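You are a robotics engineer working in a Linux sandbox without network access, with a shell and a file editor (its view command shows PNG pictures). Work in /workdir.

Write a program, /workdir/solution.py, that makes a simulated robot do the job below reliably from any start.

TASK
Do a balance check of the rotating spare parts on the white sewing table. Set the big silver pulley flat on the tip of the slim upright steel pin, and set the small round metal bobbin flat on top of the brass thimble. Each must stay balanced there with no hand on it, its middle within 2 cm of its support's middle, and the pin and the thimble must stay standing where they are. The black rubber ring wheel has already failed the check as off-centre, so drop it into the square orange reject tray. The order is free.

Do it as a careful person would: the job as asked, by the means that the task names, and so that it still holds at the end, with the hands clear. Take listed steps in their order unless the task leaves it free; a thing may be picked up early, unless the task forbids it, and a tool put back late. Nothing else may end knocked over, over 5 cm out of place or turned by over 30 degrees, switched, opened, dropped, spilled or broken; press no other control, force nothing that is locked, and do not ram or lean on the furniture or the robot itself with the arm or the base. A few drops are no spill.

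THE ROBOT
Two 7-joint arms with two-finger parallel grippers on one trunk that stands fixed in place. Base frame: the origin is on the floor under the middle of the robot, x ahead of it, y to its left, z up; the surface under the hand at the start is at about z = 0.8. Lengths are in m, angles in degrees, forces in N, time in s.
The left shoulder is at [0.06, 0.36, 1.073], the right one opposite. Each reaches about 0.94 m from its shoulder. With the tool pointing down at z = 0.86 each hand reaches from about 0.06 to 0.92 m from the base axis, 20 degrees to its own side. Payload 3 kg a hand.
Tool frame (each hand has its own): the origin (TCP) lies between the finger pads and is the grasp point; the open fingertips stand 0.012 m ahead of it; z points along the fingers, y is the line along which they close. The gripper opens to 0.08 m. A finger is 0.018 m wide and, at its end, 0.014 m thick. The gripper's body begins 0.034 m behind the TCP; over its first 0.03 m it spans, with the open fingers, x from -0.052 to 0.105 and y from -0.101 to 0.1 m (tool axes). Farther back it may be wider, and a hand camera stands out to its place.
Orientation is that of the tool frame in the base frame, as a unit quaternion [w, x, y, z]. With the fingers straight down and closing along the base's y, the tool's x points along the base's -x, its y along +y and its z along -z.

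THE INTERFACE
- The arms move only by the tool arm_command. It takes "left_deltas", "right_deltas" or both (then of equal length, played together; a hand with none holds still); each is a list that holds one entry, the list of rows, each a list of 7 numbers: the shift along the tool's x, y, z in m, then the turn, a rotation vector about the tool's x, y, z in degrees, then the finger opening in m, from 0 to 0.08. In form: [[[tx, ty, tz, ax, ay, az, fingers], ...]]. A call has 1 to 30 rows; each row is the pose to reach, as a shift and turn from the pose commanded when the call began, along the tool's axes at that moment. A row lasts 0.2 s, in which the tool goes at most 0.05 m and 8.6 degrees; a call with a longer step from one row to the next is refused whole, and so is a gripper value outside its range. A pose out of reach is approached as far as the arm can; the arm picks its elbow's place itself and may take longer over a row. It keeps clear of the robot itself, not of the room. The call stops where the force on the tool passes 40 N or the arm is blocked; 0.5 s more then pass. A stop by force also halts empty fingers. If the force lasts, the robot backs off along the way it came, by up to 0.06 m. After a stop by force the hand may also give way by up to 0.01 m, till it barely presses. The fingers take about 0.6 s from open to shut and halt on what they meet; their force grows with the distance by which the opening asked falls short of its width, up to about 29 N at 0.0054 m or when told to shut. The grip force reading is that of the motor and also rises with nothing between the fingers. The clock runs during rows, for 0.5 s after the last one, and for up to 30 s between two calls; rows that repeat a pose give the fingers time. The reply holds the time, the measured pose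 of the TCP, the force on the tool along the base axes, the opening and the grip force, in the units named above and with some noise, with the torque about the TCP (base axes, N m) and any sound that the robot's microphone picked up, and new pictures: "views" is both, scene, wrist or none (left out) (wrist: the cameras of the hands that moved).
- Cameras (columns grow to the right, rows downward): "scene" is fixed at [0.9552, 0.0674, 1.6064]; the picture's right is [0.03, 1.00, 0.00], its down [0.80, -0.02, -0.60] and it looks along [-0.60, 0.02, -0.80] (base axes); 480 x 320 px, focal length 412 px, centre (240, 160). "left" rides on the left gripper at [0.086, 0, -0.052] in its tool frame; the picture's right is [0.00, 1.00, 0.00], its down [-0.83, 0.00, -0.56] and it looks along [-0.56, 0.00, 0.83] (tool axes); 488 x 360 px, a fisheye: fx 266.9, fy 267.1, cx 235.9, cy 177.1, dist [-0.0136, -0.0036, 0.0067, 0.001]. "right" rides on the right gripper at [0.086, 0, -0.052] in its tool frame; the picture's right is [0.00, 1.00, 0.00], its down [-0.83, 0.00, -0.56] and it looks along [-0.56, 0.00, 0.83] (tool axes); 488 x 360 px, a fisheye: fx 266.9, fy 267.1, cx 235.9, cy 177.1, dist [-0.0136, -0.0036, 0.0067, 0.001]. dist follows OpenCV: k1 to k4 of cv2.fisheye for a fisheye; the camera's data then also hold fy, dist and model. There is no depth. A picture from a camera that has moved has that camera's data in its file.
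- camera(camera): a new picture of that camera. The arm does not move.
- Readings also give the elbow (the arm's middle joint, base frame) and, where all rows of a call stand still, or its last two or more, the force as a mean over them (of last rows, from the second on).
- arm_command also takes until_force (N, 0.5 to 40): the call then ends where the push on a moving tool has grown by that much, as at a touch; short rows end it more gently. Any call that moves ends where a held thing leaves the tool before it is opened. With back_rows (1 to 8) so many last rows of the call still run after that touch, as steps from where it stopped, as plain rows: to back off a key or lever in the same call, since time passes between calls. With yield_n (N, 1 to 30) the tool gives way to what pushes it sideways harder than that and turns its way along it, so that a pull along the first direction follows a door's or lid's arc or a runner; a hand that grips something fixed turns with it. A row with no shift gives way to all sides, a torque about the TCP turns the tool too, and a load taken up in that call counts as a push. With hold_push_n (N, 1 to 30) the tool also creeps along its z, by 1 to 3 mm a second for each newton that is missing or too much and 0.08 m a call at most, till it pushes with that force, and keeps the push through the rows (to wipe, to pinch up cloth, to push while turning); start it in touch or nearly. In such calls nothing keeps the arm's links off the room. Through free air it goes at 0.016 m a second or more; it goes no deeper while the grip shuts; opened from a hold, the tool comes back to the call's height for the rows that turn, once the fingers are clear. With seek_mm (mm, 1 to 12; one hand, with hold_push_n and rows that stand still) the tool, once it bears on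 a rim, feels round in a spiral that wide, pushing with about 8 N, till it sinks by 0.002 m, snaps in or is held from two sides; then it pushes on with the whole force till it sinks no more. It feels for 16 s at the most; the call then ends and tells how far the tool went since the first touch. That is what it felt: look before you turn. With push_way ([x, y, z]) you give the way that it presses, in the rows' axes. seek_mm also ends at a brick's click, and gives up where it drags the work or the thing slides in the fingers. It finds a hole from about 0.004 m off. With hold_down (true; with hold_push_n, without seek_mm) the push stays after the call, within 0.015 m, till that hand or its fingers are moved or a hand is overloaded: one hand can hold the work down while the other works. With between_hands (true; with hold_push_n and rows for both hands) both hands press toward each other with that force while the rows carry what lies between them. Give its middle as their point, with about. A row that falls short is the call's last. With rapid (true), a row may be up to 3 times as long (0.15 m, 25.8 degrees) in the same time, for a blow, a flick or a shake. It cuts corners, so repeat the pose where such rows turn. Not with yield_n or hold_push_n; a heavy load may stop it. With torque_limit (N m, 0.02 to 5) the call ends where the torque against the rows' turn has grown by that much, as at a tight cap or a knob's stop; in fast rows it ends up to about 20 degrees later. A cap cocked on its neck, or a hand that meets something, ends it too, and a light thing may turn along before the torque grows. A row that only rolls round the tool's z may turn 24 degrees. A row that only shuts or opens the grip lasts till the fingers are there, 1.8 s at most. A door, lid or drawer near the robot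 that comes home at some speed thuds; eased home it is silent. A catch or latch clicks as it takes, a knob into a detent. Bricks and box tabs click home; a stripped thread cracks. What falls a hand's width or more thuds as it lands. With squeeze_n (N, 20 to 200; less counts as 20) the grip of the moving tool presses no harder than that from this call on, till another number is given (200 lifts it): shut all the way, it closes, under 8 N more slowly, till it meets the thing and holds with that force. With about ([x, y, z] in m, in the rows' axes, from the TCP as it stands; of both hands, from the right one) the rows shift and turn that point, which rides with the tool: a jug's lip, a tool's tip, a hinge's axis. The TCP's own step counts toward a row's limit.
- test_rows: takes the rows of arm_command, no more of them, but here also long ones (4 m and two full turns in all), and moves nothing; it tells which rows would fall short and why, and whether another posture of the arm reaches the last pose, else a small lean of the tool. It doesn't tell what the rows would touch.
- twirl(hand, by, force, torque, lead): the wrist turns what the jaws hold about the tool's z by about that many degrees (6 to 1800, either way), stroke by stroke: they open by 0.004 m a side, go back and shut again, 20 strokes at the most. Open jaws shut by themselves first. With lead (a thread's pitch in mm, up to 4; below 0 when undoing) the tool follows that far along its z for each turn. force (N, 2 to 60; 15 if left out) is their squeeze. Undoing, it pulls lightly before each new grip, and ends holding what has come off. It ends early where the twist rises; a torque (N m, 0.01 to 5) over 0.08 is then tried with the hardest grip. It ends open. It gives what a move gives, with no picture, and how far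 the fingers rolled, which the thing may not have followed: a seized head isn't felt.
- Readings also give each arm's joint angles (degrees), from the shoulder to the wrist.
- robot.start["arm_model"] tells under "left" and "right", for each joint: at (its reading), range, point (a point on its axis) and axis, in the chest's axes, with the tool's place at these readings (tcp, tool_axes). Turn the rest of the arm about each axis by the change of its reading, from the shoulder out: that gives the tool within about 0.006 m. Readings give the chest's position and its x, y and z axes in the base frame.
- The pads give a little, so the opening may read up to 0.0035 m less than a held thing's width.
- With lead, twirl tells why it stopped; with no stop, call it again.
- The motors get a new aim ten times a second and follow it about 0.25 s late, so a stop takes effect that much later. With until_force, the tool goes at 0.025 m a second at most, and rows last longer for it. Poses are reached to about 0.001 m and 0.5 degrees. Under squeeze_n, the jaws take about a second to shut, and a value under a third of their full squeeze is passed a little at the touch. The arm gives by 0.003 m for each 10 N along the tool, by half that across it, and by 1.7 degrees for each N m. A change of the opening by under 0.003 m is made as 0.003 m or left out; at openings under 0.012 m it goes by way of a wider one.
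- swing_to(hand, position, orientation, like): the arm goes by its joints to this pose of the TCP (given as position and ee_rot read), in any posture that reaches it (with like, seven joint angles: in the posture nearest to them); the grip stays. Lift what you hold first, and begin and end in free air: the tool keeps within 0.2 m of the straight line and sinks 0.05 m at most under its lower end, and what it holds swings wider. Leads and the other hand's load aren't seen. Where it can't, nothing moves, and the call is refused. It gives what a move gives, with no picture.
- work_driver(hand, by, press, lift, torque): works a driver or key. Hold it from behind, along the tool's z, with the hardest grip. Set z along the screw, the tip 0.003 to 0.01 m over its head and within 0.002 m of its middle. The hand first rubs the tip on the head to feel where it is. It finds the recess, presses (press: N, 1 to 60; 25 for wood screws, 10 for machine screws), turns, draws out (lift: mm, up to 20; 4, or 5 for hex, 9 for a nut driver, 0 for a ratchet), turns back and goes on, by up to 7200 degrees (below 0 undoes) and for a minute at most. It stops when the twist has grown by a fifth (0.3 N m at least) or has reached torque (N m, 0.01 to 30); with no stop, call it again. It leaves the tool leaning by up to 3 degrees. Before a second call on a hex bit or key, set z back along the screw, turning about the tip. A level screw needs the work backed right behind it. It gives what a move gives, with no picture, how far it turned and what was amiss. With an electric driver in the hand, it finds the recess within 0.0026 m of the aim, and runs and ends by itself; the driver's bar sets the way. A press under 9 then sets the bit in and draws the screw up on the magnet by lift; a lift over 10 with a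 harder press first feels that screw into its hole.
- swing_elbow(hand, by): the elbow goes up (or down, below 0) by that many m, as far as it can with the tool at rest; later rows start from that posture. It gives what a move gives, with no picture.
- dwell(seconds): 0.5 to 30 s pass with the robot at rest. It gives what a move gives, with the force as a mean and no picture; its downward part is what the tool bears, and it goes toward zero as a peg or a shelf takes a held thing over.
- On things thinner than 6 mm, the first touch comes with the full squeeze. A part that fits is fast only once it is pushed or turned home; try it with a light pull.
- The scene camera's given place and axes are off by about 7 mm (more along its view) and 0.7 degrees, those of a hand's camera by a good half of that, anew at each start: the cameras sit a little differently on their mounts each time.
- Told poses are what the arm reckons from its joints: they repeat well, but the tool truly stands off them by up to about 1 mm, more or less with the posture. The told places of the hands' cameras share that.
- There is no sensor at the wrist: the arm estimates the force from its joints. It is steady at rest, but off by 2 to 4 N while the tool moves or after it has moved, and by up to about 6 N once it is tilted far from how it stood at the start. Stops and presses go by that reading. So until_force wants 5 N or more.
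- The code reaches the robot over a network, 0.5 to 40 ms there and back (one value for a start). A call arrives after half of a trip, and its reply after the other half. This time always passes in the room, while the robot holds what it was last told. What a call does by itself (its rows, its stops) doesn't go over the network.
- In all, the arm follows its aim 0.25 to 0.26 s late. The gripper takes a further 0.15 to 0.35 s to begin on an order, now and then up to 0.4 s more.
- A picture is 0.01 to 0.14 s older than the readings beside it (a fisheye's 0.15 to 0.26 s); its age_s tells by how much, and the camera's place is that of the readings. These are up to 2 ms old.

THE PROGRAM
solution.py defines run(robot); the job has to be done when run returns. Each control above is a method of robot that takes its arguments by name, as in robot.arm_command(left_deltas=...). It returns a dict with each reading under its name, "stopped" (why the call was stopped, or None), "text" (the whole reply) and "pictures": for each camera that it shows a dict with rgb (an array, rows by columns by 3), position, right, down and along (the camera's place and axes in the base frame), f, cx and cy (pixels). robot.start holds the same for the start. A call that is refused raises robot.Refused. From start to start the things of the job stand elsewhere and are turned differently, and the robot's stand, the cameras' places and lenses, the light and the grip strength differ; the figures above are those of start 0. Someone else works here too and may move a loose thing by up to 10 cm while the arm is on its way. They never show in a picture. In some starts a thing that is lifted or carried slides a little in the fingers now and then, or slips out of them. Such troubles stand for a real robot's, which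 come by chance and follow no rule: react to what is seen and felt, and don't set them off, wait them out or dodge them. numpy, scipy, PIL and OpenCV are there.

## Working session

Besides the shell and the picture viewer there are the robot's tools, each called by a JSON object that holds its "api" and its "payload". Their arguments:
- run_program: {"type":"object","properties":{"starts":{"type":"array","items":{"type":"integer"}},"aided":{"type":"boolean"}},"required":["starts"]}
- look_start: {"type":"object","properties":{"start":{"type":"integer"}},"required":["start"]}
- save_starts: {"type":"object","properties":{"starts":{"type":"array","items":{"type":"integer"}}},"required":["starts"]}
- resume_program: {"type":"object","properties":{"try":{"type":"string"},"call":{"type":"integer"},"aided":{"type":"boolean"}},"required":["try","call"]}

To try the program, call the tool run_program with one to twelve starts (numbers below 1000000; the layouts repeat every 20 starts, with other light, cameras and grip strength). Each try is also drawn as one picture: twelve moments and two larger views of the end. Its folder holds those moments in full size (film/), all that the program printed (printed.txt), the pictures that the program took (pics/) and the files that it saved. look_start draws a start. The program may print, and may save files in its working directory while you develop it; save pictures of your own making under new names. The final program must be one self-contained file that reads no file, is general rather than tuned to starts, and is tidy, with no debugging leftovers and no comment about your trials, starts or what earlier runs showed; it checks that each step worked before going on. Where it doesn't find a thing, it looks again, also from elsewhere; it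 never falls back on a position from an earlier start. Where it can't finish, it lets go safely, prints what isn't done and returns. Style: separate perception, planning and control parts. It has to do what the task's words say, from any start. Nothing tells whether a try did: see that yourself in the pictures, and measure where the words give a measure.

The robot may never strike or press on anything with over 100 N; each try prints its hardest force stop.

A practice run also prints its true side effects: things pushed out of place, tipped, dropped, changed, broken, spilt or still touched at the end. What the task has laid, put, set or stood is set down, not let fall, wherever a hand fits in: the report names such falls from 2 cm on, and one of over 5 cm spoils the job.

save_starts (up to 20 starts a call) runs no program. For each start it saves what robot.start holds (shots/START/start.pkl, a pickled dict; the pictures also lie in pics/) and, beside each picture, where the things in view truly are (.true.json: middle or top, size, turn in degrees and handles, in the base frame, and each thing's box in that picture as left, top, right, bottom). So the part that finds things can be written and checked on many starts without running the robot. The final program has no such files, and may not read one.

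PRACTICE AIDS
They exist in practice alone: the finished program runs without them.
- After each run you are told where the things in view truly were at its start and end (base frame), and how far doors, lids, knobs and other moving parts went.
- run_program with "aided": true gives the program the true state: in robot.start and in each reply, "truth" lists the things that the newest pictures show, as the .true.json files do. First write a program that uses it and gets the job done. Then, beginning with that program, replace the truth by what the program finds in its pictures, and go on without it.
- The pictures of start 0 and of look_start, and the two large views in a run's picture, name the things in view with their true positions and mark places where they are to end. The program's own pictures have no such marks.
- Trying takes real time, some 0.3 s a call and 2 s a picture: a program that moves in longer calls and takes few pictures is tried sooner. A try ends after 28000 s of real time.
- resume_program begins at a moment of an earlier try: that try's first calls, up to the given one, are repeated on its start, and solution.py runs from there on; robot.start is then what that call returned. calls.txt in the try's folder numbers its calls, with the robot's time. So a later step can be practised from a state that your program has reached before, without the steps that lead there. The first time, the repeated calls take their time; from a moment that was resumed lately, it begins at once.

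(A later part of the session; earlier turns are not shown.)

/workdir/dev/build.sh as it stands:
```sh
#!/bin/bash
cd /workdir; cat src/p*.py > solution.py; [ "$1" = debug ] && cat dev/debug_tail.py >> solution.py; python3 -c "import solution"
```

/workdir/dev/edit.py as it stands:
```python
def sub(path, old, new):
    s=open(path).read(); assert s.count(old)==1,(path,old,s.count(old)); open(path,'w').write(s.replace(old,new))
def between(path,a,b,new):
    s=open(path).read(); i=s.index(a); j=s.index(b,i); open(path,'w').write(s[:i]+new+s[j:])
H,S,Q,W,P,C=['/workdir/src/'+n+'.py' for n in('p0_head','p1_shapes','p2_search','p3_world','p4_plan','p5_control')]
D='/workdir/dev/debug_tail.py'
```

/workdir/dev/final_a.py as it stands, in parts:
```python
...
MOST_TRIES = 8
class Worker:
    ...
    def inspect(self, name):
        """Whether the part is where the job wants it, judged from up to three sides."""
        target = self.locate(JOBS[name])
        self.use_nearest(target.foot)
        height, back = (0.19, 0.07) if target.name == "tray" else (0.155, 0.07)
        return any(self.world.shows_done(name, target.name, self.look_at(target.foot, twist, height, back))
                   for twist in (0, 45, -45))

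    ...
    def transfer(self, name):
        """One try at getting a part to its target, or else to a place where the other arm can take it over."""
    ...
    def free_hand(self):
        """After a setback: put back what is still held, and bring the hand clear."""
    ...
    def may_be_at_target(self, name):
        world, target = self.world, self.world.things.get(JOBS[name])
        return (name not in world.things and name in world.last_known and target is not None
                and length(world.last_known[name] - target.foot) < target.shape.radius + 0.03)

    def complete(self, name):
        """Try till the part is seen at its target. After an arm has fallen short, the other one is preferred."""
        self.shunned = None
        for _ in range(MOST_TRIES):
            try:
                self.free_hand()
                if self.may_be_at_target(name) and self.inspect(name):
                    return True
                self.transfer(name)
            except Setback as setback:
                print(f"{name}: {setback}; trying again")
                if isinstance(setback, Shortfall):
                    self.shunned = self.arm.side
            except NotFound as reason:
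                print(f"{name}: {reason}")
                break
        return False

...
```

```bash
cd /workdir/dev && python3 - <<'EOF'
from edit import *
sub(C, '''        for _ in range(MOST_TRIES):
            try:
                self.free_hand()
                if self.may_be_at_target(name) and self.inspect(name):
                    return True
                self.transfer(name)
''', '''        for tries in range(MOST_TRIES + 1):
            try:
                self.free_hand()
                if self.may_be_at_target(name) and self.inspect(name):
                    return True
                if tries < MOST_TRIES:
                    self.transfer(name)
''')
EOF
cd /workdir && dev/build.sh && cp solution.py dev/final_b.py && diff dev/final_a.py solution.py; md5sum solution.py
```

```text
1200c1200
<         for _ in range(MOST_TRIES):
---
>         for tries in range(MOST_TRIES + 1):
1205c1205,1206
<                 self.transfer(name)
---
>                 if tries < MOST_TRIES:
>                     self.transfer(name)
382694399d3ec2902180274e28bd4829  solution.py
```

{"api": "run_program", "payload": {"starts": [41010,42111,43212,44313,45414,46515,47616,48717,49818,50919]}}

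```text
start 41010: the program ran to its end; ended at 194 s after 105 calls; force stops 0; side effects: none; picture: runs/020_start41010/film.png
truly, at the start (base frame, m): new small pulley middle [0.453, 0.193, 0.812], turned -18.0 degrees; press die middle [0.68, 0.261, 0.817], turned -26.0 degrees; full bobbin middle [0.309, 0.158, 0.804], turned -39.0 degrees; new thimble middle [0.68, 0.102, 0.81], turned -99.0 degrees; new winder tyre middle [0.489, 0.053, 0.803], turned 72.0 degrees; counting cup middle [0.553, -0.211, 0.817], turned -45.0 degrees; corner lockstitch machine table drawer middle [0.51, -0.169, 0.71], slid to 0.0 (shut 0.0, open 0.172); corner lockstitch machine tension knob middle [0.956, -0.138, 0.95], turned to 90.0 degrees (shut 0.0, open 180.0); corner lockstitch machine foot lifter middle [0.929, -0.025, 0.913], turned to 70.0 degrees (shut 0.0, open 70.0); corner lockstitch machine slide plate middle [0.88, -0.085, 0.817], slid to 0.0 (shut 0.0, open 0.045)
truly, at the end (base frame, m): new small pulley middle [0.68, 0.261, 0.846], turned -84.0 degrees; full bobbin middle [0.68, 0.102, 0.825], turned -23.0 degrees; new thimble middle [0.681, 0.102, 0.811], turned -99.0 degrees; new winder tyre middle [0.552, -0.211, 0.807], turned 45.0 degrees; counting cup middle [0.553, -0.211, 0.817], turned -45.0 degrees
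truly, parts that move: corner lockstitch machine table drawer slides from 0 (shut) to 172 (open) mm: 0 at the start, 0 to 0 on the way, 0 at the end; corner lockstitch machine tension knob turns from 0 (shut) to 180 (open) degrees: 90 at the start, 90 to 90 on the way, 90 at the end; corner lockstitch machine foot lifter turns from 0 (shut) to 70 (open) degrees: 70 at the start, 70 to 70 on the way, 70 at the end; corner lockstitch machine slide plate slides from 0 (shut) to 45 (open) mm: 0 at the start, 0 to 0 on the way, 0 at the end; corner lockstitch machine presser foot slides from 0 (shut) to 12 (open) mm: 12 at the start, 12 to 12 on the way, 12 at the end; corner lockstitch machine needle bar slides from 0 (shut) to 24 (open) mm: 0 at the start, 0 to 0 on the way, 0 at the end; corner lockstitch machine feed dog slides from -6 (shut) to 6 (open) mm: 0 at the start, 0 to 0 on the way, 0 at the end
done: ring in the tray
done: bobbin on the thimble
done: pulley on the pin

start 42111: the program ran to its end; ended at 220 s after 123 calls; force stops 0; side effects: none; picture: runs/020_start42111/film.png
truly, at the start (base frame, m): new small pulley middle [0.432, -0.06, 0.812], turned -2.0 degrees; press die middle [0.579, 0.323, 0.817], turned 103.0 degrees; full bobbin middle [0.37, -0.065, 0.804], turned -4.0 degrees; new thimble middle [0.6, 0.104, 0.81], turned -83.0 degrees; new winder tyre middle [0.474, 0.045, 0.803], turned 30.0 degrees; counting cup middle [0.538, -0.165, 0.817], turned 149.0 degrees; spoon middle [0.751, 0.116, 0.804], turned -90.0 degrees; corner lockstitch machine tension knob middle [1.006, -0.088, 0.95], turned to 90.0 degrees (shut 0.0, open 180.0); corner lockstitch machine table drawer middle [0.56, -0.119, 0.71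], slid to 0.0 (shut 0.0, open 0.172)
truly, at the end (base frame, m): new small pulley middle [0.579, 0.323, 0.846], turned 1.0 degrees; full bobbin middle [0.599, 0.105, 0.825], turned -13.0 degrees; new thimble middle [0.6, 0.104, 0.811], turned -83.0 degrees; new winder tyre middle [0.538, -0.165, 0.807], turned 3.0 degrees; counting cup middle [0.538, -0.165, 0.817], turned 149.0 degrees
truly, parts that move: corner lockstitch machine tension knob turns from 0 (shut) to 180 (open) degrees: 90 at the start, 90 to 90 on the way, 90 at the end; corner lockstitch machine table drawer slides from 0 (shut) to 172 (open) mm: 0 at the start, 0 to 0 on the way, 0 at the end; corner lockstitch machine slide plate slides from 0 (shut) to 45 (open) mm: 0 at the start, 0 to 0 on the way, 0 at the end; corner lockstitch machine foot lifter turns from 0 (shut) to 70 (open) degrees: 70 at the start, 70 to 70 on the way, 70 at the end; corner lockstitch machine presser foot slides from 0 (shut) to 12 (open) mm: 12 at the start, 12 to 12 on the way, 12 at the end; corner lockstitch machine needle bar slides from 0 (shut) to 24 (open) mm: 0 at the start, 0 to 0 on the way, 0 at the end; corner lockstitch machine feed dog slides from -6 (shut) to 6 (open) mm: 0 at the start, 0 to 0 on the way, 0 at the end
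pulley: stopped in row 6 (left hand): the held thing left the tool; trying again
done: ring in the tray
done: bobbin on the thimble
done: pulley on the pin

start 43212: the program ran to its end; ended at 211 s after 115 calls; force stops 0; side effects: none; picture: runs/020_start43212/film.png
truly, at the start (base frame, m): new small pulley middle [0.362, 0.226, 0.812], turned -158.0 degrees; press die middle [0.44, 0.208, 0.817], turned 85.0 degrees; full bobbin middle [0.373, -0.005, 0.804], turned -103.0 degrees; new thimble middle [0.534, -0.155, 0.81], turned -85.0 degrees; new winder tyre middle [0.463, 0.041, 0.803], turned -22.0 degrees; counting cup middle [0.813, 0.05, 0.817], turned -99.0 degrees; corner lockstitch machine table drawer middle [0.56, -0.119, 0.71], slid to 0.0 (shut 0.0, open 0.172); spoon middle [0.82, 0.21, 0.804], turned -90.0 degrees; corner lockstitch machine tension knob middle [1.006, -0.088, 0.95], turned to 90.0 degrees (shut 0.0, open 180.0)
truly, at the end (base frame, m): new small pulley middle [0.439, 0.207, 0.846], turned -156.0 degrees; press die middle [0.44, 0.208, 0.817], turned 85.0 degrees; full bobbin middle [0.534, -0.154, 0.825], turned -114.0 degrees; new thimble middle [0.534, -0.155, 0.811], turned -85.0 degrees; new winder tyre middle [0.815, 0.049, 0.807], turned -4.0 degrees; counting cup middle [0.813, 0.05, 0.817], turned -99.0 degrees
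truly, parts that move: corner lockstitch machine table drawer slides from 0 (shut) to 172 (open) mm: 0 at the start, 0 to 0 on the way, 0 at the end; corner lockstitch machine tension knob turns from 0 (shut) to 180 (open) degrees: 90 at the start, 90 to 90 on the way, 90 at the end; corner lockstitch machine slide plate slides from 0 (shut) to 45 (open) mm: 0 at the start, 0 to 0 on the way, 0 at the end; corner lockstitch machine presser foot slides from 0 (shut) to 12 (open) mm: 12 at the start, 12 to 12 on the way, 12 at the end; corner lockstitch machine foot lifter turns from 0 (shut) to 70 (open) degrees: 70 at the start, 70 to 70 on the way, 70 at the end; corner lockstitch machine needle bar slides from 0 (shut) to 24 (open) mm: 0 at the start, 0 to 0 on the way, 0 at the end
bobbin: the bobbin is not where it was; trying again
done: ring in the tray
done: bobbin on the thimble
done: pulley on the pin

start 44313: the program ran to its end; ended at 213 s after 114 calls; force stops 0; side effects: none; picture: runs/020_start44313/film.png
truly, at the start (base frame, m): new small pulley middle [0.406, 0.328, 0.812], turned 128.0 degrees; press die middle [0.758, 0.356, 0.817], turned -170.0 degrees; full bobbin middle [0.534, 0.27, 0.804], turned 179.0 degrees; new thimble middle [0.541, -0.031, 0.81], turned 157.0 degrees; new winder tyre middle [0.392, 0.136, 0.803], turned 67.0 degrees; counting cup middle [0.808, 0.059, 0.817], turned -140.0 degrees; spoon middle [0.82, 0.323, 0.804], turned -90.0 degrees
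truly, at the end (base frame, m): new small pulley middle [0.758, 0.356, 0.846], turned 45.0 degrees; press die middle [0.758, 0.356, 0.817], turned -170.0 degrees; full bobbin middle [0.54, -0.03, 0.825], turned 151.0 degrees; new thimble middle [0.541, -0.031, 0.811], turned 157.0 degrees; new winder tyre middle [0.81, 0.058, 0.807], turned 81.0 degrees; counting cup middle [0.808, 0.059, 0.817], turned -140.0 degrees
truly, parts that move: corner lockstitch machine slide plate slides from 0 (shut) to 45 (open) mm: 0 at the start, 0 to 0 on the way, 0 at the end; corner lockstitch machine tension knob turns from 0 (shut) to 180 (open) degrees: 90 at the start, 90 to 90 on the way, 90 at the end; corner lockstitch machine foot lifter turns from 0 (shut) to 70 (open) degrees: 70 at the start, 70 to 70 on the way, 70 at the end; corner lockstitch machine presser foot slides from 0 (shut) to 12 (open) mm: 12 at the start, 12 to 12 on the way, 12 at the end; corner lockstitch machine table drawer slides from 0 (shut) to 172 (open) mm: 0 at the start, 0 to 0 on the way, 0 at the end; corner lockstitch machine needle bar slides from 0 (shut) to 24 (open) mm: 0 at the start, 0 to 0 on the way, 0 at the end; corner lockstitch machine feed dog slides from -6 (shut) to 6 (open) mm: 0 at the start, 0 to 0 on the way, 0 at the end
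pulley: stopped in row 6 (left hand): the held thing left the tool; trying again
done: ring in the tray
done: bobbin on the thimble
done: pulley on the pin

start 45414: the program ran to its end; ended at 162 s after 89 calls; force stops 0; side effects: none; picture: runs/020_start45414/film.png
truly, at the start (base frame, m): new small pulley middle [0.51, 0.162, 0.812], turned -147.0 degrees; press die middle [0.489, 0.014, 0.817], turned 36.0 degrees; full bobbin middle [0.414, 0.113, 0.804], turned -175.0 degrees; new thimble middle [0.356, -0.098, 0.81], turned -159.0 degrees; new winder tyre middle [0.42, -0.208, 0.803], turned 142.0 degrees; counting cup middle [0.621, -0.055, 0.817], turned 166.0 degrees; spoon middle [0.73, 0.066, 0.804], turned -90.0 degrees; corner lockstitch machine table drawer middle [0.51, -0.169, 0.71], slid to 0.0 (shut 0.0, open 0.172)
truly, at the end (base frame, m): new small pulley middle [0.489, 0.013, 0.846], turned -178.0 degrees; press die middle [0.489, 0.014, 0.817], turned 36.0 degrees; full bobbin middle [0.355, -0.098, 0.825], turned 164.0 degrees; new thimble middle [0.356, -0.098, 0.811], turned -159.0 degrees; new winder tyre middle [0.621, -0.056, 0.807], turned 146.0 degrees; counting cup middle [0.621, -0.055, 0.817], turned 166.0 degrees
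truly, parts that move: corner lockstitch machine table drawer slides from 0 (shut) to 172 (open) mm: 0 at the start, 0 to 0 on the way, 0 at the end; corner lockstitch machine slide plate slides from 0 (shut) to 45 (open) mm: 0 at the start, 0 to 0 on the way, 0 at the end; corner lockstitch machine tension knob turns from 0 (shut) to 180 (open) degrees: 90 at the start, 90 to 90 on the way, 90 at the end; corner lockstitch machine presser foot slides from 0 (shut) to 12 (open) mm: 12 at the start, 12 to 12 on the way, 12 at the end; corner lockstitch machine foot lifter turns from 0 (shut) to 70 (open) degrees: 70 at the start, 70 to 70 on the way, 70 at the end; corner lockstitch machine needle bar slides from 0 (shut) to 24 (open) mm: 0 at the start, 0 to 0 on the way, 0 at the end
done: ring in the tray
done: bobbin on the thimble
done: pulley on the pin

start 46515: the program ran to its end; ended at 262 s after 131 calls; force stops 0; side effects: none; picture: runs/020_start46515/film.png
truly, at the start (base frame, m): new small pulley middle [0.376, 0.226, 0.812], turned -4.0 degrees; press die middle [0.746, 0.149, 0.817], turned 176.0 degrees; full bobbin middle [0.464, -0.094, 0.804], turned 83.0 degrees; new thimble middle [0.779, -0.054, 0.81], turned 78.0 degrees; new winder tyre middle [0.445, 0.028, 0.803], turned -101.0 degrees; counting cup middle [0.828, 0.022, 0.817], turned 156.0 degrees; spoon middle [0.82, 0.197, 0.804], turned -90.0 degrees; corner lockstitch machine table drawer middle [0.56, -0.169, 0.71], slid to 0.0 (shut 0.0, open 0.172)
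truly, at the end (base frame, m): new small pulley middle [0.746, 0.149, 0.846], turned -58.0 degrees; press die middle [0.746, 0.149, 0.817], turned 176.0 degrees; full bobbin middle [0.779, -0.053, 0.825], turned -52.0 degrees; new thimble middle [0.779, -0.054, 0.811], turned 78.0 degrees; new winder tyre middle [0.832, 0.021, 0.807], turned -85.0 degrees; counting cup middle [0.828, 0.022, 0.817], turned 156.0 degrees
truly, parts that move: corner lockstitch machine table drawer slides from 0 (shut) to 172 (open) mm: 0 at the start, 0 to 0 on the way, 0 at the end; corner lockstitch machine slide plate slides from 0 (shut) to 45 (open) mm: 0 at the start, 0 to 0 on the way, 0 at the end; corner lockstitch machine foot lifter turns from 0 (shut) to 70 (open) degrees: 70 at the start, 70 to 70 on the way, 70 at the end; corner lockstitch machine tension knob turns from 0 (shut) to 180 (open) degrees: 90 at the start, 90 to 90 on the way, 90 at the end; corner lockstitch machine needle bar slides from 0 (shut) to 24 (open) mm: 0 at the start, 0 to 0 on the way, 0 at the end; corner lockstitch machine presser foot slides from 0 (shut) to 12 (open) mm: 12 at the start, 12 to 12 on the way, 12 at the end; corner lockstitch machine feed dog slides from -6 (shut) to 6 (open) mm: 0 at the start, 0 to 0 on the way, 0 at the end
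bobbin: the bobbin is not where it was; trying again
bobbin: stopped in row 15 (right hand): the held thing left the tool; trying again
done: ring in the tray
done: bobbin on the thimble
done: pulley on the pin

start 47616: the program ran to its end; ended at 196 s after 108 calls; force stops 0; side effects: none; picture: runs/020_start47616/film.png
truly, at the start (base frame, m): new small pulley middle [0.345, 0.271, 0.812], turned 54.0 degrees; press die middle [0.366, 0.203, 0.817], turned -29.0 degrees; full bobbin middle [0.499, 0.023, 0.804], turned 44.0 degrees; new thimble middle [0.726, -0.192, 0.81], turned 47.0 degrees; new winder tyre middle [0.306, -0.031, 0.803], turned 84.0 degrees; counting cup middle [0.401, -0.132, 0.817], turned 64.0 degrees; spoon middle [0.77, 0.07, 0.804], turned -90.0 degrees; corner lockstitch machine table drawer middle [0.51, -0.119, 0.71], slid to 0.0 (shut 0.0, open 0.172)
truly, at the end (base frame, m): new small pulley middle [0.366, 0.203, 0.846], turned 50.0 degrees; press die middle [0.366, 0.203, 0.817], turned -29.0 degrees; full bobbin middle [0.726, -0.193, 0.825], turned 71.0 degrees; new thimble middle [0.726, -0.192, 0.811], turned 47.0 degrees; new winder tyre middle [0.402, -0.133, 0.807], turned 64.0 degrees; counting cup middle [0.401, -0.132, 0.817], turned 64.0 degrees
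truly, parts that move: corner lockstitch machine table drawer slides from 0 (shut) to 172 (open) mm: 0 at the start, 0 to 0 on the way, 0 at the end; corner lockstitch machine slide plate slides from 0 (shut) to 45 (open) mm: 0 at the start, 0 to 0 on the way, 0 at the end; corner lockstitch machine foot lifter turns from 0 (shut) to 70 (open) degrees: 70 at the start, 70 to 70 on the way, 70 at the end; corner lockstitch machine tension knob turns from 0 (shut) to 180 (open) degrees: 90 at the start, 90 to 90 on the way, 90 at the end; corner lockstitch machine needle bar slides from 0 (shut) to 24 (open) mm: 0 at the start, 0 to 0 on the way, 0 at the end; corner lockstitch machine presser foot slides from 0 (shut) to 12 (open) mm: 12 at the start, 12 to 12 on the way, 12 at the end; corner lockstitch machine feed dog slides from -6 (shut) to 6 (open) mm: 0 at the start, 0 to 0 on the way, 0 at the end
bobbin: the bobbin is not where it was; trying again
done: ring in the tray
done: bobbin on the thimble
done: pulley on the pin

start 48717: the program ran to its end; ended at 181 s after 97 calls; force stops 0; side effects: none; picture: runs/020_start48717/film.png
truly, at the start (base frame, m): new small pulley middle [0.518, 0.338, 0.812], turned 108.0 degrees; press die middle [0.458, -0.013, 0.817], turned -43.0 degrees; full bobbin middle [0.373, 0.038, 0.804], turned -68.0 degrees; new thimble middle [0.72, 0.139, 0.81], turned -155.0 degrees; new winder tyre middle [0.394, 0.173, 0.803], turned 40.0 degrees; counting cup middle [0.63, 0.111, 0.817], turned -131.0 degrees; corner lockstitch machine tension knob middle [0.956, -0.038, 0.95], turned to 90.0 degrees (shut 0.0, open 180.0); corner lockstitch machine slide plate middle [0.88, 0.015, 0.817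], slid to 0.0 (shut 0.0, open 0.045); corner lockstitch machine foot lifter middle [0.929, 0.075, 0.913], turned to 70.0 degrees (shut 0.0, open 70.0); corner lockstitch machine table drawer middle [0.51, -0.069, 0.71], slid to 0.0 (shut 0.0, open 0.172); corner lockstitch machine presser foot middle [0.95, 0.03, 0.857], slid to 0.012 (shut 0.0, open 0.012)
truly, at the end (base frame, m): new small pulley middle [0.458, -0.013, 0.846], turned 74.0 degrees; press die middle [0.458, -0.013, 0.817], turned -43.0 degrees; full bobbin middle [0.721, 0.139, 0.825], turned -11.0 degrees; new thimble middle [0.72, 0.139, 0.811], turned -154.0 degrees; new winder tyre middle [0.629, 0.111, 0.807], turned 44.0 degrees; counting cup middle [0.63, 0.111, 0.817], turned -131.0 degrees
truly, parts that move: corner lockstitch machine tension knob turns from 0 (shut) to 180 (open) degrees: 90 at the start, 90 to 90 on the way, 90 at the end; corner lockstitch machine slide plate slides from 0 (shut) to 45 (open) mm: 0 at the start, 0 to 0 on the way, 0 at the end; corner lockstitch machine foot lifter turns from 0 (shut) to 70 (open) degrees: 70 at the start, 70 to 70 on the way, 70 at the end; corner lockstitch machine table drawer slides from 0 (shut) to 172 (open) mm: 0 at the start, 0 to 0 on the way, 0 at the end; corner lockstitch machine presser foot slides from 0 (shut) to 12 (open) mm: 12 at the start, 12 to 12 on the way, 12 at the end; corner lockstitch machine needle bar slides from 0 (shut) to 24 (open) mm: 0 at the start, 0 to 0 on the way, 0 at the end; corner lockstitch machine feed dog slides from -6 (shut) to 6 (open) mm: 0 at the start, 0 to 0 on the way, 0 at the end
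pulley: the pulley is not where it was; trying again
done: ring in the tray
done: bobbin on the thimble
done: pulley on the pin

start 49818: the program ran to its end; ended at 164 s after 91 calls; force stops 0; side effects: none; picture: runs/020_start49818/film.png
truly, at the start (base frame, m): new small pulley middle [0.344, 0.311, 0.812], turned 130.0 degrees; press die middle [0.425, 0.213, 0.817], turned -27.0 degrees; full bobbin middle [0.331, 0.05, 0.804], turned -123.0 degrees; new thimble middle [0.417, -0.072, 0.81], turned -164.0 degrees; new winder tyre middle [0.297, -0.116, 0.803], turned 106.0 degrees; counting cup middle [0.569, 0.001, 0.817], turned 75.0 degrees; spoon middle [0.72, 0.209, 0.804], turned -90.0 degrees; corner lockstitch machine table drawer middle [0.46, -0.119, 0.71], slid to 0.0 (shut 0.0, open 0.172); corner lockstitch machine tension knob middle [0.906, -0.088, 0.95], turned to 90.0 degrees (shut 0.0, open 180.0); corner lockstitch machine foot lifter middle [0.879, 0.025, 0.913], turned to 70.0 degrees (shut 0.0, open 70.0)
truly, at the end (base frame, m): full bobbin middle [0.416, -0.072, 0.825], turned -141.0 degrees; new thimble middle [0.417, -0.072, 0.811], turned -164.0 degrees; new winder tyre middle [0.567, 0.0, 0.807], turned 134.0 degrees; counting cup middle [0.569, 0.001, 0.817], turned 75.0 degrees
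truly, parts that move: corner lockstitch machine table drawer slides from 0 (shut) to 172 (open) mm: 0 at the start, 0 to 0 on the way, 0 at the end; corner lockstitch machine tension knob turns from 0 (shut) to 180 (open) degrees: 90 at the start, 90 to 90 on the way, 90 at the end; corner lockstitch machine foot lifter turns from 0 (shut) to 70 (open) degrees: 70 at the start, 70 to 70 on the way, 70 at the end; corner lockstitch machine slide plate slides from 0 (shut) to 45 (open) mm: 0 at the start, 0 to 0 on the way, 0 at the end; corner lockstitch machine presser foot slides from 0 (shut) to 12 (open) mm: 12 at the start, 12 to 12 on the way, 12 at the end; corner lockstitch machine needle bar slides from 0 (shut) to 24 (open) mm: 0 at the start, 0 to 0 on the way, 0 at the end
done: ring in the tray
done: bobbin on the thimble
done: pulley on the pin

start 50919: the program ran to its end; ended at 162 s after 88 calls; force stops 0; side effects: none; picture: runs/020_start50919/film.png
truly, at the start (base frame, m): new small pulley middle [0.382, 0.181, 0.812], turned -171.0 degrees; press die middle [0.714, 0.207, 0.817], turned 79.0 degrees; full bobbin middle [0.503, 0.323, 0.804], turned 45.0 degrees; new thimble middle [0.744, 0.291, 0.81], turned 159.0 degrees; new winder tyre middle [0.389, -0.133, 0.803], turned -58.0 degrees; counting cup middle [0.506, 0.053, 0.817], turned 79.0 degrees; spoon middle [0.82, 0.263, 0.804], turned -90.0 degrees; corner lockstitch machine table drawer middle [0.56, -0.119, 0.71], slid to 0.0 (shut 0.0, open 0.172)
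truly, at the end (base frame, m): new small pulley middle [0.714, 0.207, 0.846], turned -174.0 degrees; press die middle [0.714, 0.207, 0.817], turned 79.0 degrees; full bobbin middle [0.744, 0.291, 0.825], turned 14.0 degrees; new thimble middle [0.744, 0.291, 0.811], turned 158.0 degrees; new winder tyre middle [0.504, 0.051, 0.807], turned -45.0 degrees; counting cup middle [0.506, 0.053, 0.817], turned 79.0 degrees
truly, parts that move: corner lockstitch machine table drawer slides from 0 (shut) to 172 (open) mm: 0 at the start, 0 to 0 on the way, 0 at the end; corner lockstitch machine slide plate slides from 0 (shut) to 45 (open) mm: 0 at the start, 0 to 0 on the way, 0 at the end; corner lockstitch machine foot lifter turns from 0 (shut) to 70 (open) degrees: 70 at the start, 70 to 70 on the way, 70 at the end; corner lockstitch machine tension knob turns from 0 (shut) to 180 (open) degrees: 90 at the start, 90 to 90 on the way, 90 at the end; corner lockstitch machine needle bar slides from 0 (shut) to 24 (open) mm: 0 at the start, 0 to 0 on the way, 0 at the end; corner lockstitch machine presser foot slides from 0 (shut) to 12 (open) mm: 12 at the start, 12 to 12 on the way, 12 at the end
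done: ring in the tray
done: bobbin on the thimble
done: pulley on the pin
```

```bash
cd /workdir && ls runs/020_start49818/film; python3 - <<'EOF'
import sys; sys.path.insert(0,'/workdir/dev')
from lib import *
d='/workdir/runs/020_start49818/'
fs=sorted(glob.glob(d+'pics/*.png'))[-1:]
film=cv2.imread(d+'film.png')
ims=[cv2.resize(cv2.imread(f),(542,400)) for f in fs]+[film[600:1000]]
cv2.imwrite('/workdir/dev/m49818.png',np.hstack(ims))
EOF
```

```text
00_0s.png
01_10s.png
02_29s.png
03_39s.png
04_53s.png
05_66s.png
06_87s.png
07_99s.png
08_113s.png
09_129s.png
10_152s.png
11_164s.png
```

View /workdir/dev/m49818.png

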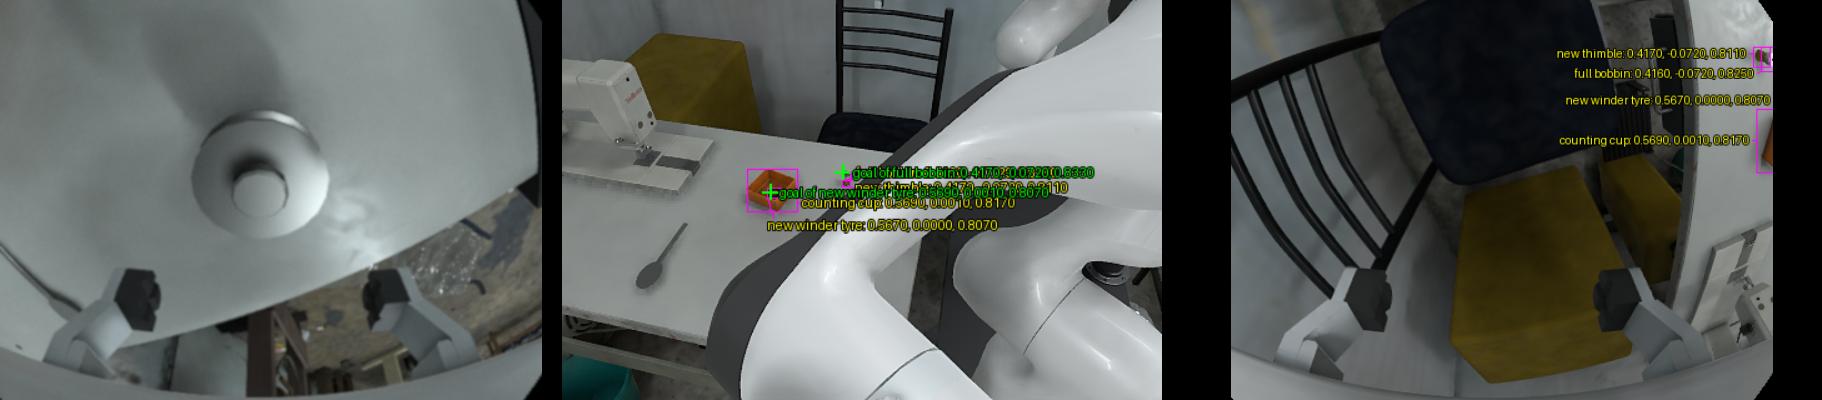

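{"api": "run_program", "payload": {"starts": [610020,620141,630262,640383,650404,660525,670646,680767,690888,700909]}}

```text
start 610020: the program ran to its end; ended at 187 s after 95 calls; force stops 0; side effects: none; picture: runs/021_start610020/film.png
truly, at the start (base frame, m): new small pulley middle [0.466, 0.282, 0.812], turned -153.0 degrees; press die middle [0.63, 0.119, 0.817], turned -2.0 degrees; full bobbin middle [0.515, -0.059, 0.804], turned 86.0 degrees; new thimble middle [0.489, 0.08, 0.81], turned -72.0 degrees; new winder tyre middle [0.405, 0.154, 0.803], turned -27.0 degrees; counting cup middle [0.637, -0.111, 0.817], turned -94.0 degrees; corner lockstitch machine table drawer middle [0.56, -0.119, 0.71], slid to 0.0 (shut 0.0, open 0.172); corner lockstitch machine slide plate middle [0.93, -0.035, 0.817], slid to 0.0 (shut 0.0, open 0.045); spoon middle [0.82, 0.176, 0.804], turned -90.0 degrees; corner lockstitch machine tension knob middle [1.006, -0.088, 0.95], turned to 90.0 degrees (shut 0.0, open 180.0); corner lockstitch machine foot lifter middle [0.979, 0.025, 0.913], turned to 70.0 degrees (shut 0.0, open 70.0)
truly, at the end (base frame, m): new small pulley middle [0.629, 0.119, 0.846], turned -165.0 degrees; press die middle [0.63, 0.119, 0.817], turned -2.0 degrees; full bobbin middle [0.489, 0.08, 0.825], turned 98.0 degrees; new thimble middle [0.489, 0.08, 0.811], turned -71.0 degrees; new winder tyre middle [0.638, -0.111, 0.807], turned -60.0 degrees; counting cup middle [0.637, -0.111, 0.817], turned -94.0 degrees
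truly, parts that move: corner lockstitch machine table drawer slides from 0 (shut) to 172 (open) mm: 0 at the start, 0 to 0 on the way, 0 at the end; corner lockstitch machine slide plate slides from 0 (shut) to 45 (open) mm: 0 at the start, 0 to 0 on the way, 0 at the end; corner lockstitch machine tension knob turns from 0 (shut) to 180 (open) degrees: 90 at the start, 90 to 90 on the way, 90 at the end; corner lockstitch machine foot lifter turns from 0 (shut) to 70 (open) degrees: 70 at the start, 70 to 70 on the way, 70 at the end; corner lockstitch machine needle bar slides from 0 (shut) to 24 (open) mm: 0 at the start, 0 to 0 on the way, 0 at the end; corner lockstitch machine presser foot slides from 0 (shut) to 12 (open) mm: 12 at the start, 12 to 12 on the way, 12 at the end; corner lockstitch machine feed dog slides from -6 (shut) to 6 (open) mm: 0 at the start, 0 to 0 on the way, 0 at the end
done: ring in the tray
done: bobbin on the thimble
done: pulley on the pin

start 620141: the program ran to its end; ended at 348 s after 182 calls; force stops 0; side effects: none; picture: runs/021_start620141/film.png
truly, at the start (base frame, m): new small pulley middle [0.513, 0.266, 0.812], turned -62.0 degrees; press die middle [0.619, 0.195, 0.817], turned -28.0 degrees; full bobbin middle [0.354, 0.312, 0.804], turned 33.0 degrees; new thimble middle [0.613, 0.119, 0.81], turned -89.0 degrees; new winder tyre middle [0.525, 0.138, 0.803], turned 142.0 degrees; counting cup middle [0.587, -0.074, 0.817], turned 9.0 degrees; corner lockstitch machine table drawer middle [0.56, -0.119, 0.71], slid to 0.0 (shut 0.0, open 0.172)
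truly, at the end (base frame, m): new small pulley middle [0.619, 0.195, 0.846], turned -66.0 degrees; full bobbin middle [0.613, 0.119, 0.825], turned -10.0 degrees; new thimble middle [0.614, 0.12, 0.811], turned -89.0 degrees; new winder tyre middle [0.588, -0.075, 0.807], turned 131.0 degrees; counting cup middle [0.587, -0.074, 0.817], turned 9.0 degrees
truly, parts that move: corner lockstitch machine table drawer slides from 0 (shut) to 172 (open) mm: 0 at the start, 0 to 0 on the way, 0 at the end; corner lockstitch machine slide plate slides from 0 (shut) to 45 (open) mm: 0 at the start, 0 to 0 on the way, 0 at the end; corner lockstitch machine foot lifter turns from 0 (shut) to 70 (open) degrees: 70 at the start, 70 to 70 on the way, 70 at the end; corner lockstitch machine tension knob turns from 0 (shut) to 180 (open) degrees: 90 at the start, 90 to 90 on the way, 90 at the end; corner lockstitch machine presser foot slides from 0 (shut) to 12 (open) mm: 12 at the start, 12 to 12 on the way, 12 at the end; corner lockstitch machine needle bar slides from 0 (shut) to 24 (open) mm: 0 at the start, 0 to 0 on the way, 0 at the end; corner lockstitch machine feed dog slides from -6 (shut) to 6 (open) mm: 0 at the start, 0 to 0 on the way, 0 at the end
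pulley: stopped in row 12 (left hand): the held thing left the tool; trying again
pulley: stopped in row 6 (left hand): the held thing left the tool; trying again
pulley: stopped in row 6 (left hand): the held thing left the tool; trying again
pulley: the pulley is not in the fingers; trying again
pulley: stopped in row 6 (left hand): the held thing left the tool; trying again
done: ring in the tray
done: bobbin on the thimble
done: pulley on the pin

start 630262: the program ran to its end; ended at 203 s after 105 calls; force stops 0; side effects: none; picture: runs/021_start630262/film.png
truly, at the start (base frame, m): new small pulley middle [0.422, 0.076, 0.812], turned -33.0 degrees; press die middle [0.635, -0.134, 0.817], turned -28.0 degrees; full bobbin middle [0.3, -0.16, 0.804], turned 12.0 degrees; new thimble middle [0.756, -0.132, 0.81], turned 52.0 degrees; new winder tyre middle [0.418, -0.092, 0.803], turned -166.0 degrees; counting cup middle [0.668, 0.022, 0.817], turned 165.0 degrees; spoon middle [0.77, 0.07, 0.804], turned -90.0 degrees; corner lockstitch machine foot lifter middle [0.929, 0.025, 0.913], turned to 70.0 degrees (shut 0.0, open 70.0)
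truly, at the end (base frame, m): new small pulley middle [0.635, -0.134, 0.846], turned -56.0 degrees; press die middle [0.635, -0.134, 0.817], turned -28.0 degrees; full bobbin middle [0.756, -0.132, 0.825], turned 50.0 degrees; new thimble middle [0.756, -0.132, 0.811], turned 52.0 degrees; new winder tyre middle [0.668, 0.024, 0.807], turned -142.0 degrees; counting cup middle [0.668, 0.022, 0.817], turned 165.0 degrees
truly, parts that move: corner lockstitch machine foot lifter turns from 0 (shut) to 70 (open) degrees: 70 at the start, 70 to 70 on the way, 70 at the end; corner lockstitch machine slide plate slides from 0 (shut) to 45 (open) mm: 0 at the start, 0 to 0 on the way, 0 at the end; corner lockstitch machine tension knob turns from 0 (shut) to 180 (open) degrees: 90 at the start, 90 to 90 on the way, 90 at the end; corner lockstitch machine presser foot slides from 0 (shut) to 12 (open) mm: 12 at the start, 12 to 12 on the way, 12 at the end; corner lockstitch machine table drawer slides from 0 (shut) to 172 (open) mm: 0 at the start, 0 to 0 on the way, 0 at the end; corner lockstitch machine needle bar slides from 0 (shut) to 24 (open) mm: 0 at the start, 0 to 0 on the way, 0 at the end; corner lockstitch machine feed dog slides from -6 (shut) to 6 (open) mm: 0 at the start, 0 to 0 on the way, 0 at the end
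pulley: stopped in row 9 (right hand): the held thing left the tool; trying again
done: ring in the tray
done: bobbin on the thimble
done: pulley on the pin

start 640383: the program ran to its end; ended at 184 s after 98 calls; force stops 0; side effects: none; picture: runs/021_start640383/film.png
truly, at the start (base frame, m): new small pulley middle [0.37, 0.303, 0.812], turned -103.0 degrees; press die middle [0.562, 0.108, 0.817], turned 97.0 degrees; full bobbin middle [0.297, 0.151, 0.804], turned -12.0 degrees; new thimble middle [0.283, -0.024, 0.81], turned -167.0 degrees; new winder tyre middle [0.358, -0.123, 0.803], turned -99.0 degrees; counting cup middle [0.436, 0.031, 0.817], turned -14.0 degrees; corner lockstitch machine tension knob middle [0.906, -0.038, 0.95], turned to 90.0 degrees (shut 0.0, open 180.0); spoon middle [0.72, 0.217, 0.804], turned -90.0 degrees; corner lockstitch machine slide plate middle [0.83, 0.015, 0.817], slid to 0.0 (shut 0.0, open 0.045); corner lockstitch machine table drawer middle [0.46, -0.069, 0.71], slid to 0.0 (shut 0.0, open 0.172); corner lockstitch machine presser foot middle [0.9, 0.03, 0.857], slid to 0.012 (shut 0.0, open 0.012)
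truly, at the end (base frame, m): new small pulley middle [0.561, 0.108, 0.846], turned -125.0 degrees; press die middle [0.562, 0.108, 0.817], turned 97.0 degrees; full bobbin middle [0.283, -0.024, 0.825], turned -39.0 degrees; new thimble middle [0.283, -0.024, 0.811], turned -167.0 degrees; new winder tyre middle [0.435, 0.03, 0.807], turned -82.0 degrees; counting cup middle [0.436, 0.031, 0.817], turned -14.0 degrees
truly, parts that move: corner lockstitch machine tension knob turns from 0 (shut) to 180 (open) degrees: 90 at the start, 90 to 90 on the way, 90 at the end; corner lockstitch machine slide plate slides from 0 (shut) to 45 (open) mm: 0 at the start, 0 to 0 on the way, 0 at the end; corner lockstitch machine table drawer slides from 0 (shut) to 172 (open) mm: 0 at the start, 0 to 0 on the way, 0 at the end; corner lockstitch machine presser foot slides from 0 (shut) to 12 (open) mm: 12 at the start, 12 to 12 on the way, 12 at the end; corner lockstitch machine foot lifter turns from 0 (shut) to 70 (open) degrees: 70 at the start, 70 to 70 on the way, 70 at the end; corner lockstitch machine needle bar slides from 0 (shut) to 24 (open) mm: 0 at the start, 0 to 0 on the way, 0 at the end; corner lockstitch machine feed dog slides from -6 (shut) to 6 (open) mm: 0 at the start, 0 to 0 on the way, 0 at the end
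bobbin: the bobbin is not where it was; trying again
done: ring in the tray
done: bobbin on the thimble
done: pulley on the pin

start 650404: the program ran to its end; ended at 166 s after 89 calls; force stops 0; side effects: none; picture: runs/021_start650404/film.png
truly, at the start (base frame, m): new small pulley middle [0.404, 0.148, 0.812], turned 41.0 degrees; press die middle [0.364, 0.031, 0.817], turned -102.0 degrees; full bobbin middle [0.43, 0.257, 0.804], turned -121.0 degrees; new thimble middle [0.544, 0.21, 0.81], turned 144.0 degrees; new winder tyre middle [0.442, -0.106, 0.803], turned 104.0 degrees; counting cup middle [0.329, -0.151, 0.817], turned 79.0 degrees; corner lockstitch machine tension knob middle [0.956, -0.088, 0.95], turned to 90.0 degrees (shut 0.0, open 180.0); corner lockstitch machine slide plate middle [0.88, -0.035, 0.817], slid to 0.0 (shut 0.0, open 0.045); corner lockstitch machine foot lifter middle [0.929, 0.025, 0.913], turned to 70.0 degrees (shut 0.0, open 70.0); corner lockstitch machine presser foot middle [0.95, -0.02, 0.857], slid to 0.012 (shut 0.0, open 0.012); corner lockstitch machine table drawer middle [0.51, -0.119, 0.71], slid to 0.0 (shut 0.0, open 0.172); spoon middle [0.77, 0.158, 0.804], turned -90.0 degrees
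truly, at the end (base frame, m): new small pulley middle [0.364, 0.031, 0.846], turned 26.0 degrees; full bobbin middle [0.543, 0.21, 0.825], turned -123.0 degrees; new thimble middle [0.544, 0.21, 0.811], turned 144.0 degrees; new winder tyre middle [0.328, -0.151, 0.807], turned 94.0 degrees; counting cup middle [0.329, -0.151, 0.817], turned 78.0 degrees
truly, parts that move: corner lockstitch machine tension knob turns from 0 (shut) to 180 (open) degrees: 90 at the start, 90 to 90 on the way, 90 at the end; corner lockstitch machine slide plate slides from 0 (shut) to 45 (open) mm: 0 at the start, 0 to 0 on the way, 0 at the end; corner lockstitch machine foot lifter turns from 0 (shut) to 70 (open) degrees: 70 at the start, 70 to 70 on the way, 70 at the end; corner lockstitch machine presser foot slides from 0 (shut) to 12 (open) mm: 12 at the start, 12 to 12 on the way, 12 at the end; corner lockstitch machine table drawer slides from 0 (shut) to 172 (open) mm: 0 at the start, 0 to 0 on the way, 0 at the end; corner lockstitch machine needle bar slides from 0 (shut) to 24 (open) mm: 0 at the start, 0 to 0 on the way, 0 at the end
done: ring in the tray
done: bobbin on the thimble
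done: pulley on the pin

start 660525: the program ran to its end; ended at 222 s after 117 calls; force stops 0; side effects: none; picture: runs/021_start660525/film.png
truly, at the start (base frame, m): new small pulley middle [0.315, 0.24, 0.812], turned -125.0 degrees; press die middle [0.483, 0.239, 0.817], turned -137.0 degrees; full bobbin middle [0.272, -0.05, 0.804], turned 15.0 degrees; new thimble middle [0.541, -0.204, 0.81], turned -54.0 degrees; new winder tyre middle [0.396, -0.013, 0.803], turned 120.0 degrees; counting cup middle [0.485, -0.077, 0.817], turned -98.0 degrees; spoon middle [0.646, 0.066, 0.804], turned -90.0 degrees; corner lockstitch machine table drawer middle [0.46, -0.169, 0.71], slid to 0.0 (shut 0.0, open 0.172); corner lockstitch machine tension knob middle [0.906, -0.138, 0.95], turned to 90.0 degrees (shut 0.0, open 180.0)
truly, at the end (base frame, m): new small pulley middle [0.483, 0.239, 0.846], turned -122.0 degrees; full bobbin middle [0.54, -0.204, 0.825], turned -13.0 degrees; new thimble middle [0.541, -0.204, 0.811], turned -54.0 degrees; new winder tyre middle [0.485, -0.077, 0.807], turned 117.0 degrees; counting cup middle [0.485, -0.077, 0.817], turned -98.0 degrees
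truly, parts that move: corner lockstitch machine table drawer slides from 0 (shut) to 172 (open) mm: 0 at the start, 0 to 0 on the way, 0 at the end; corner lockstitch machine tension knob turns from 0 (shut) to 180 (open) degrees: 90 at the start, 90 to 90 on the way, 90 at the end; corner lockstitch machine foot lifter turns from 0 (shut) to 70 (open) degrees: 70 at the start, 70 to 70 on the way, 70 at the end; corner lockstitch machine slide plate slides from 0 (shut) to 45 (open) mm: 0 at the start, 0 to 0 on the way, 0 at the end; corner lockstitch machine needle bar slides from 0 (shut) to 24 (open) mm: 0 at the start, 0 to 0 on the way, 0 at the end; corner lockstitch machine presser foot slides from 0 (shut) to 12 (open) mm: 12 at the start, 12 to 12 on the way, 12 at the end; corner lockstitch machine feed dog slides from -6 (shut) to 6 (open) mm: 0 at the start, 0 to 0 on the way, 0 at the end
pulley: the pulley is not where it was; trying again
done: ring in the tray
done: bobbin on the thimble
done: pulley on the pin

start 670646: the program ran to its end; ended at 184 s after 99 calls; force stops 0; side effects: none; picture: runs/021_start670646/film.png
truly, at the start (base frame, m): new small pulley middle [0.407, 0.143, 0.812], turned -118.0 degrees; press die middle [0.4, 0.227, 0.817], turned -51.0 degrees; full bobbin middle [0.478, 0.218, 0.804], turned -161.0 degrees; new thimble middle [0.705, -0.032, 0.81], turned -37.0 degrees; new winder tyre middle [0.514, -0.07, 0.803], turned -29.0 degrees; counting cup middle [0.355, -0.1, 0.817], turned 12.0 degrees; corner lockstitch machine foot lifter middle [0.929, -0.025, 0.913], turned to 70.0 degrees (shut 0.0, open 70.0); corner lockstitch machine tension knob middle [0.956, -0.138, 0.95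], turned to 90.0 degrees (shut 0.0, open 180.0); corner lockstitch machine slide plate middle [0.88, -0.085, 0.817], slid to 0.0 (shut 0.0, open 0.045); spoon middle [0.77, 0.214, 0.804], turned -90.0 degrees; corner lockstitch machine presser foot middle [0.95, -0.07, 0.857], slid to 0.012 (shut 0.0, open 0.012)
truly, at the end (base frame, m): new small pulley middle [0.4, 0.227, 0.846], turned -107.0 degrees; full bobbin middle [0.705, -0.032, 0.825], turned 172.0 degrees; new thimble middle [0.706, -0.032, 0.811], turned -37.0 degrees; new winder tyre middle [0.356, -0.101, 0.807], turned -21.0 degrees; counting cup middle [0.355, -0.1, 0.817], turned 12.0 degrees
truly, parts that move: corner lockstitch machine foot lifter turns from 0 (shut) to 70 (open) degrees: 70 at the start, 70 to 70 on the way, 70 at the end; corner lockstitch machine tension knob turns from 0 (shut) to 180 (open) degrees: 90 at the start, 90 to 90 on the way, 90 at the end; corner lockstitch machine slide plate slides from 0 (shut) to 45 (open) mm: 0 at the start, 0 to 0 on the way, 0 at the end; corner lockstitch machine presser foot slides from 0 (shut) to 12 (open) mm: 12 at the start, 12 to 12 on the way, 12 at the end; corner lockstitch machine needle bar slides from 0 (shut) to 24 (open) mm: 0 at the start, 0 to 0 on the way, 0 at the end; corner lockstitch machine feed dog slides from -6 (shut) to 6 (open) mm: 0 at the start, 0 to 0 on the way, 0 at the end
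done: ring in the tray
done: bobbin on the thimble
done: pulley on the pin

start 680767: the program ran to its end; ended at 199 s after 104 calls; force stops 0; side effects: none; picture: runs/021_start680767/film.png
truly, at the start (base frame, m): new small pulley middle [0.427, 0.033, 0.812], turned -6.0 degrees; press die middle [0.407, 0.225, 0.817], turned -73.0 degrees; full bobbin middle [0.48, -0.234, 0.804], turned 179.0 degrees; new thimble middle [0.419, -0.028, 0.81], turned 161.0 degrees; new winder tyre middle [0.305, -0.013, 0.803], turned 88.0 degrees; counting cup middle [0.591, -0.218, 0.817], turned -83.0 degrees; spoon middle [0.77, 0.024, 0.804], turned -90.0 degrees; corner lockstitch machine foot lifter middle [0.929, -0.025, 0.913], turned to 70.0 degrees (shut 0.0, open 70.0)
truly, at the end (base frame, m): new small pulley middle [0.407, 0.225, 0.846], turned 17.0 degrees; full bobbin middle [0.419, -0.028, 0.825], turned -145.0 degrees; new thimble middle [0.419, -0.028, 0.811], turned 161.0 degrees; new winder tyre middle [0.591, -0.217, 0.807], turned 37.0 degrees; counting cup middle [0.591, -0.218, 0.817], turned -83.0 degrees
truly, parts that move: corner lockstitch machine foot lifter turns from 0 (shut) to 70 (open) degrees: 70 at the start, 70 to 70 on the way, 70 at the end; corner lockstitch machine slide plate slides from 0 (shut) to 45 (open) mm: 0 at the start, 0 to 0 on the way, 0 at the end; corner lockstitch machine tension knob turns from 0 (shut) to 180 (open) degrees: 90 at the start, 90 to 90 on the way, 90 at the end; corner lockstitch machine presser foot slides from 0 (shut) to 12 (open) mm: 12 at the start, 12 to 12 on the way, 12 at the end; corner lockstitch machine table drawer slides from 0 (shut) to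 172 (open) mm: 0 at the start, 0 to 0 on the way, 0 at the end; corner lockstitch machine needle bar slides from 0 (shut) to 24 (open) mm: 0 at the start, 0 to 0 on the way, 0 at the end
pulley: the pulley is not where it was; trying again
done: ring in the tray
done: bobbin on the thimble
done: pulley on the pin

start 690888: the program ran to its end; ended at 196 s after 104 calls; force stops 0; side effects: none; picture: runs/021_start690888/film.png
truly, at the start (base frame, m): new small pulley middle [0.543, 0.094, 0.812], turned 49.0 degrees; press die middle [0.643, 0.176, 0.817], turned -148.0 degrees; full bobbin middle [0.55, -0.143, 0.804], turned -105.0 degrees; new thimble middle [0.716, -0.179, 0.81], turned 106.0 degrees; new winder tyre middle [0.376, -0.093, 0.803], turned -24.0 degrees; counting cup middle [0.453, -0.163, 0.817], turned -94.0 degrees; spoon middle [0.82, 0.153, 0.804], turned -90.0 degrees; corner lockstitch machine table drawer middle [0.56, -0.119, 0.71], slid to 0.0 (shut 0.0, open 0.172); corner lockstitch machine foot lifter middle [0.979, 0.025, 0.913], turned to 70.0 degrees (shut 0.0, open 70.0)
truly, at the end (base frame, m): new small pulley middle [0.643, 0.176, 0.846], turned 60.0 degrees; press die middle [0.643, 0.176, 0.817], turned -148.0 degrees; full bobbin middle [0.717, -0.179, 0.825], turned -74.0 degrees; new thimble middle [0.716, -0.179, 0.811], turned 106.0 degrees; new winder tyre middle [0.453, -0.164, 0.807], turned -18.0 degrees; counting cup middle [0.453, -0.163, 0.817], turned -94.0 degrees
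truly, parts that move: corner lockstitch machine table drawer slides from 0 (shut) to 172 (open) mm: 0 at the start, 0 to 0 on the way, 0 at the end; corner lockstitch machine foot lifter turns from 0 (shut) to 70 (open) degrees: 70 at the start, 70 to 70 on the way, 70 at the end; corner lockstitch machine slide plate slides from 0 (shut) to 45 (open) mm: 0 at the start, 0 to 0 on the way, 0 at the end; corner lockstitch machine tension knob turns from 0 (shut) to 180 (open) degrees: 90 at the start, 90 to 90 on the way, 90 at the end; corner lockstitch machine needle bar slides from 0 (shut) to 24 (open) mm: 0 at the start, 0 to 0 on the way, 0 at the end; corner lockstitch machine presser foot slides from 0 (shut) to 12 (open) mm: 12 at the start, 12 to 12 on the way, 12 at the end; corner lockstitch machine feed dog slides from -6 (shut) to 6 (open) mm: 0 at the start, 0 to 0 on the way, 0 at the end
done: ring in the tray
done: bobbin on the thimble
done: pulley on the pin

start 700909: the program ran to its end; ended at 175 s after 96 calls; force stops 0; side effects: none; picture: runs/021_start700909/film.png
truly, at the start (base frame, m): new small pulley middle [0.463, 0.249, 0.812], turned 52.0 degrees; press die middle [0.603, 0.232, 0.817], turned 41.0 degrees; full bobbin middle [0.369, 0.071, 0.804], turned -24.0 degrees; new thimble middle [0.393, 0.026, 0.81], turned 152.0 degrees; new winder tyre middle [0.343, 0.189, 0.803], turned -11.0 degrees; counting cup middle [0.503, -0.046, 0.817], turned -6.0 degrees; corner lockstitch machine tension knob middle [0.956, -0.038, 0.95], turned to 90.0 degrees (shut 0.0, open 180.0); corner lockstitch machine table drawer middle [0.51, -0.069, 0.71], slid to 0.0 (shut 0.0, open 0.172)
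truly, at the end (base frame, m): new small pulley middle [0.603, 0.232, 0.846], turned 54.0 degrees; full bobbin middle [0.393, 0.026, 0.825], turned -38.0 degrees; new thimble middle [0.393, 0.026, 0.811], turned 152.0 degrees; new winder tyre middle [0.503, -0.047, 0.807], turned -38.0 degrees; counting cup middle [0.503, -0.046, 0.817], turned -6.0 degrees
truly, parts that move: corner lockstitch machine tension knob turns from 0 (shut) to 180 (open) degrees: 90 at the start, 90 to 90 on the way, 90 at the end; corner lockstitch machine table drawer slides from 0 (shut) to 172 (open) mm: 0 at the start, 0 to 0 on the way, 0 at the end; corner lockstitch machine slide plate slides from 0 (shut) to 45 (open) mm: 0 at the start, 0 to 0 on the way, 0 at the end; corner lockstitch machine foot lifter turns from 0 (shut) to 70 (open) degrees: 70 at the start, 70 to 70 on the way, 70 at the end; corner lockstitch machine presser foot slides from 0 (shut) to 12 (open) mm: 12 at the start, 12 to 12 on the way, 12 at the end; corner lockstitch machine needle bar slides from 0 (shut) to 24 (open) mm: 0 at the start, 0 to 0 on the way, 0 at the end
done: ring in the tray
done: bobbin on the thimble
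done: pulley on the pin
```

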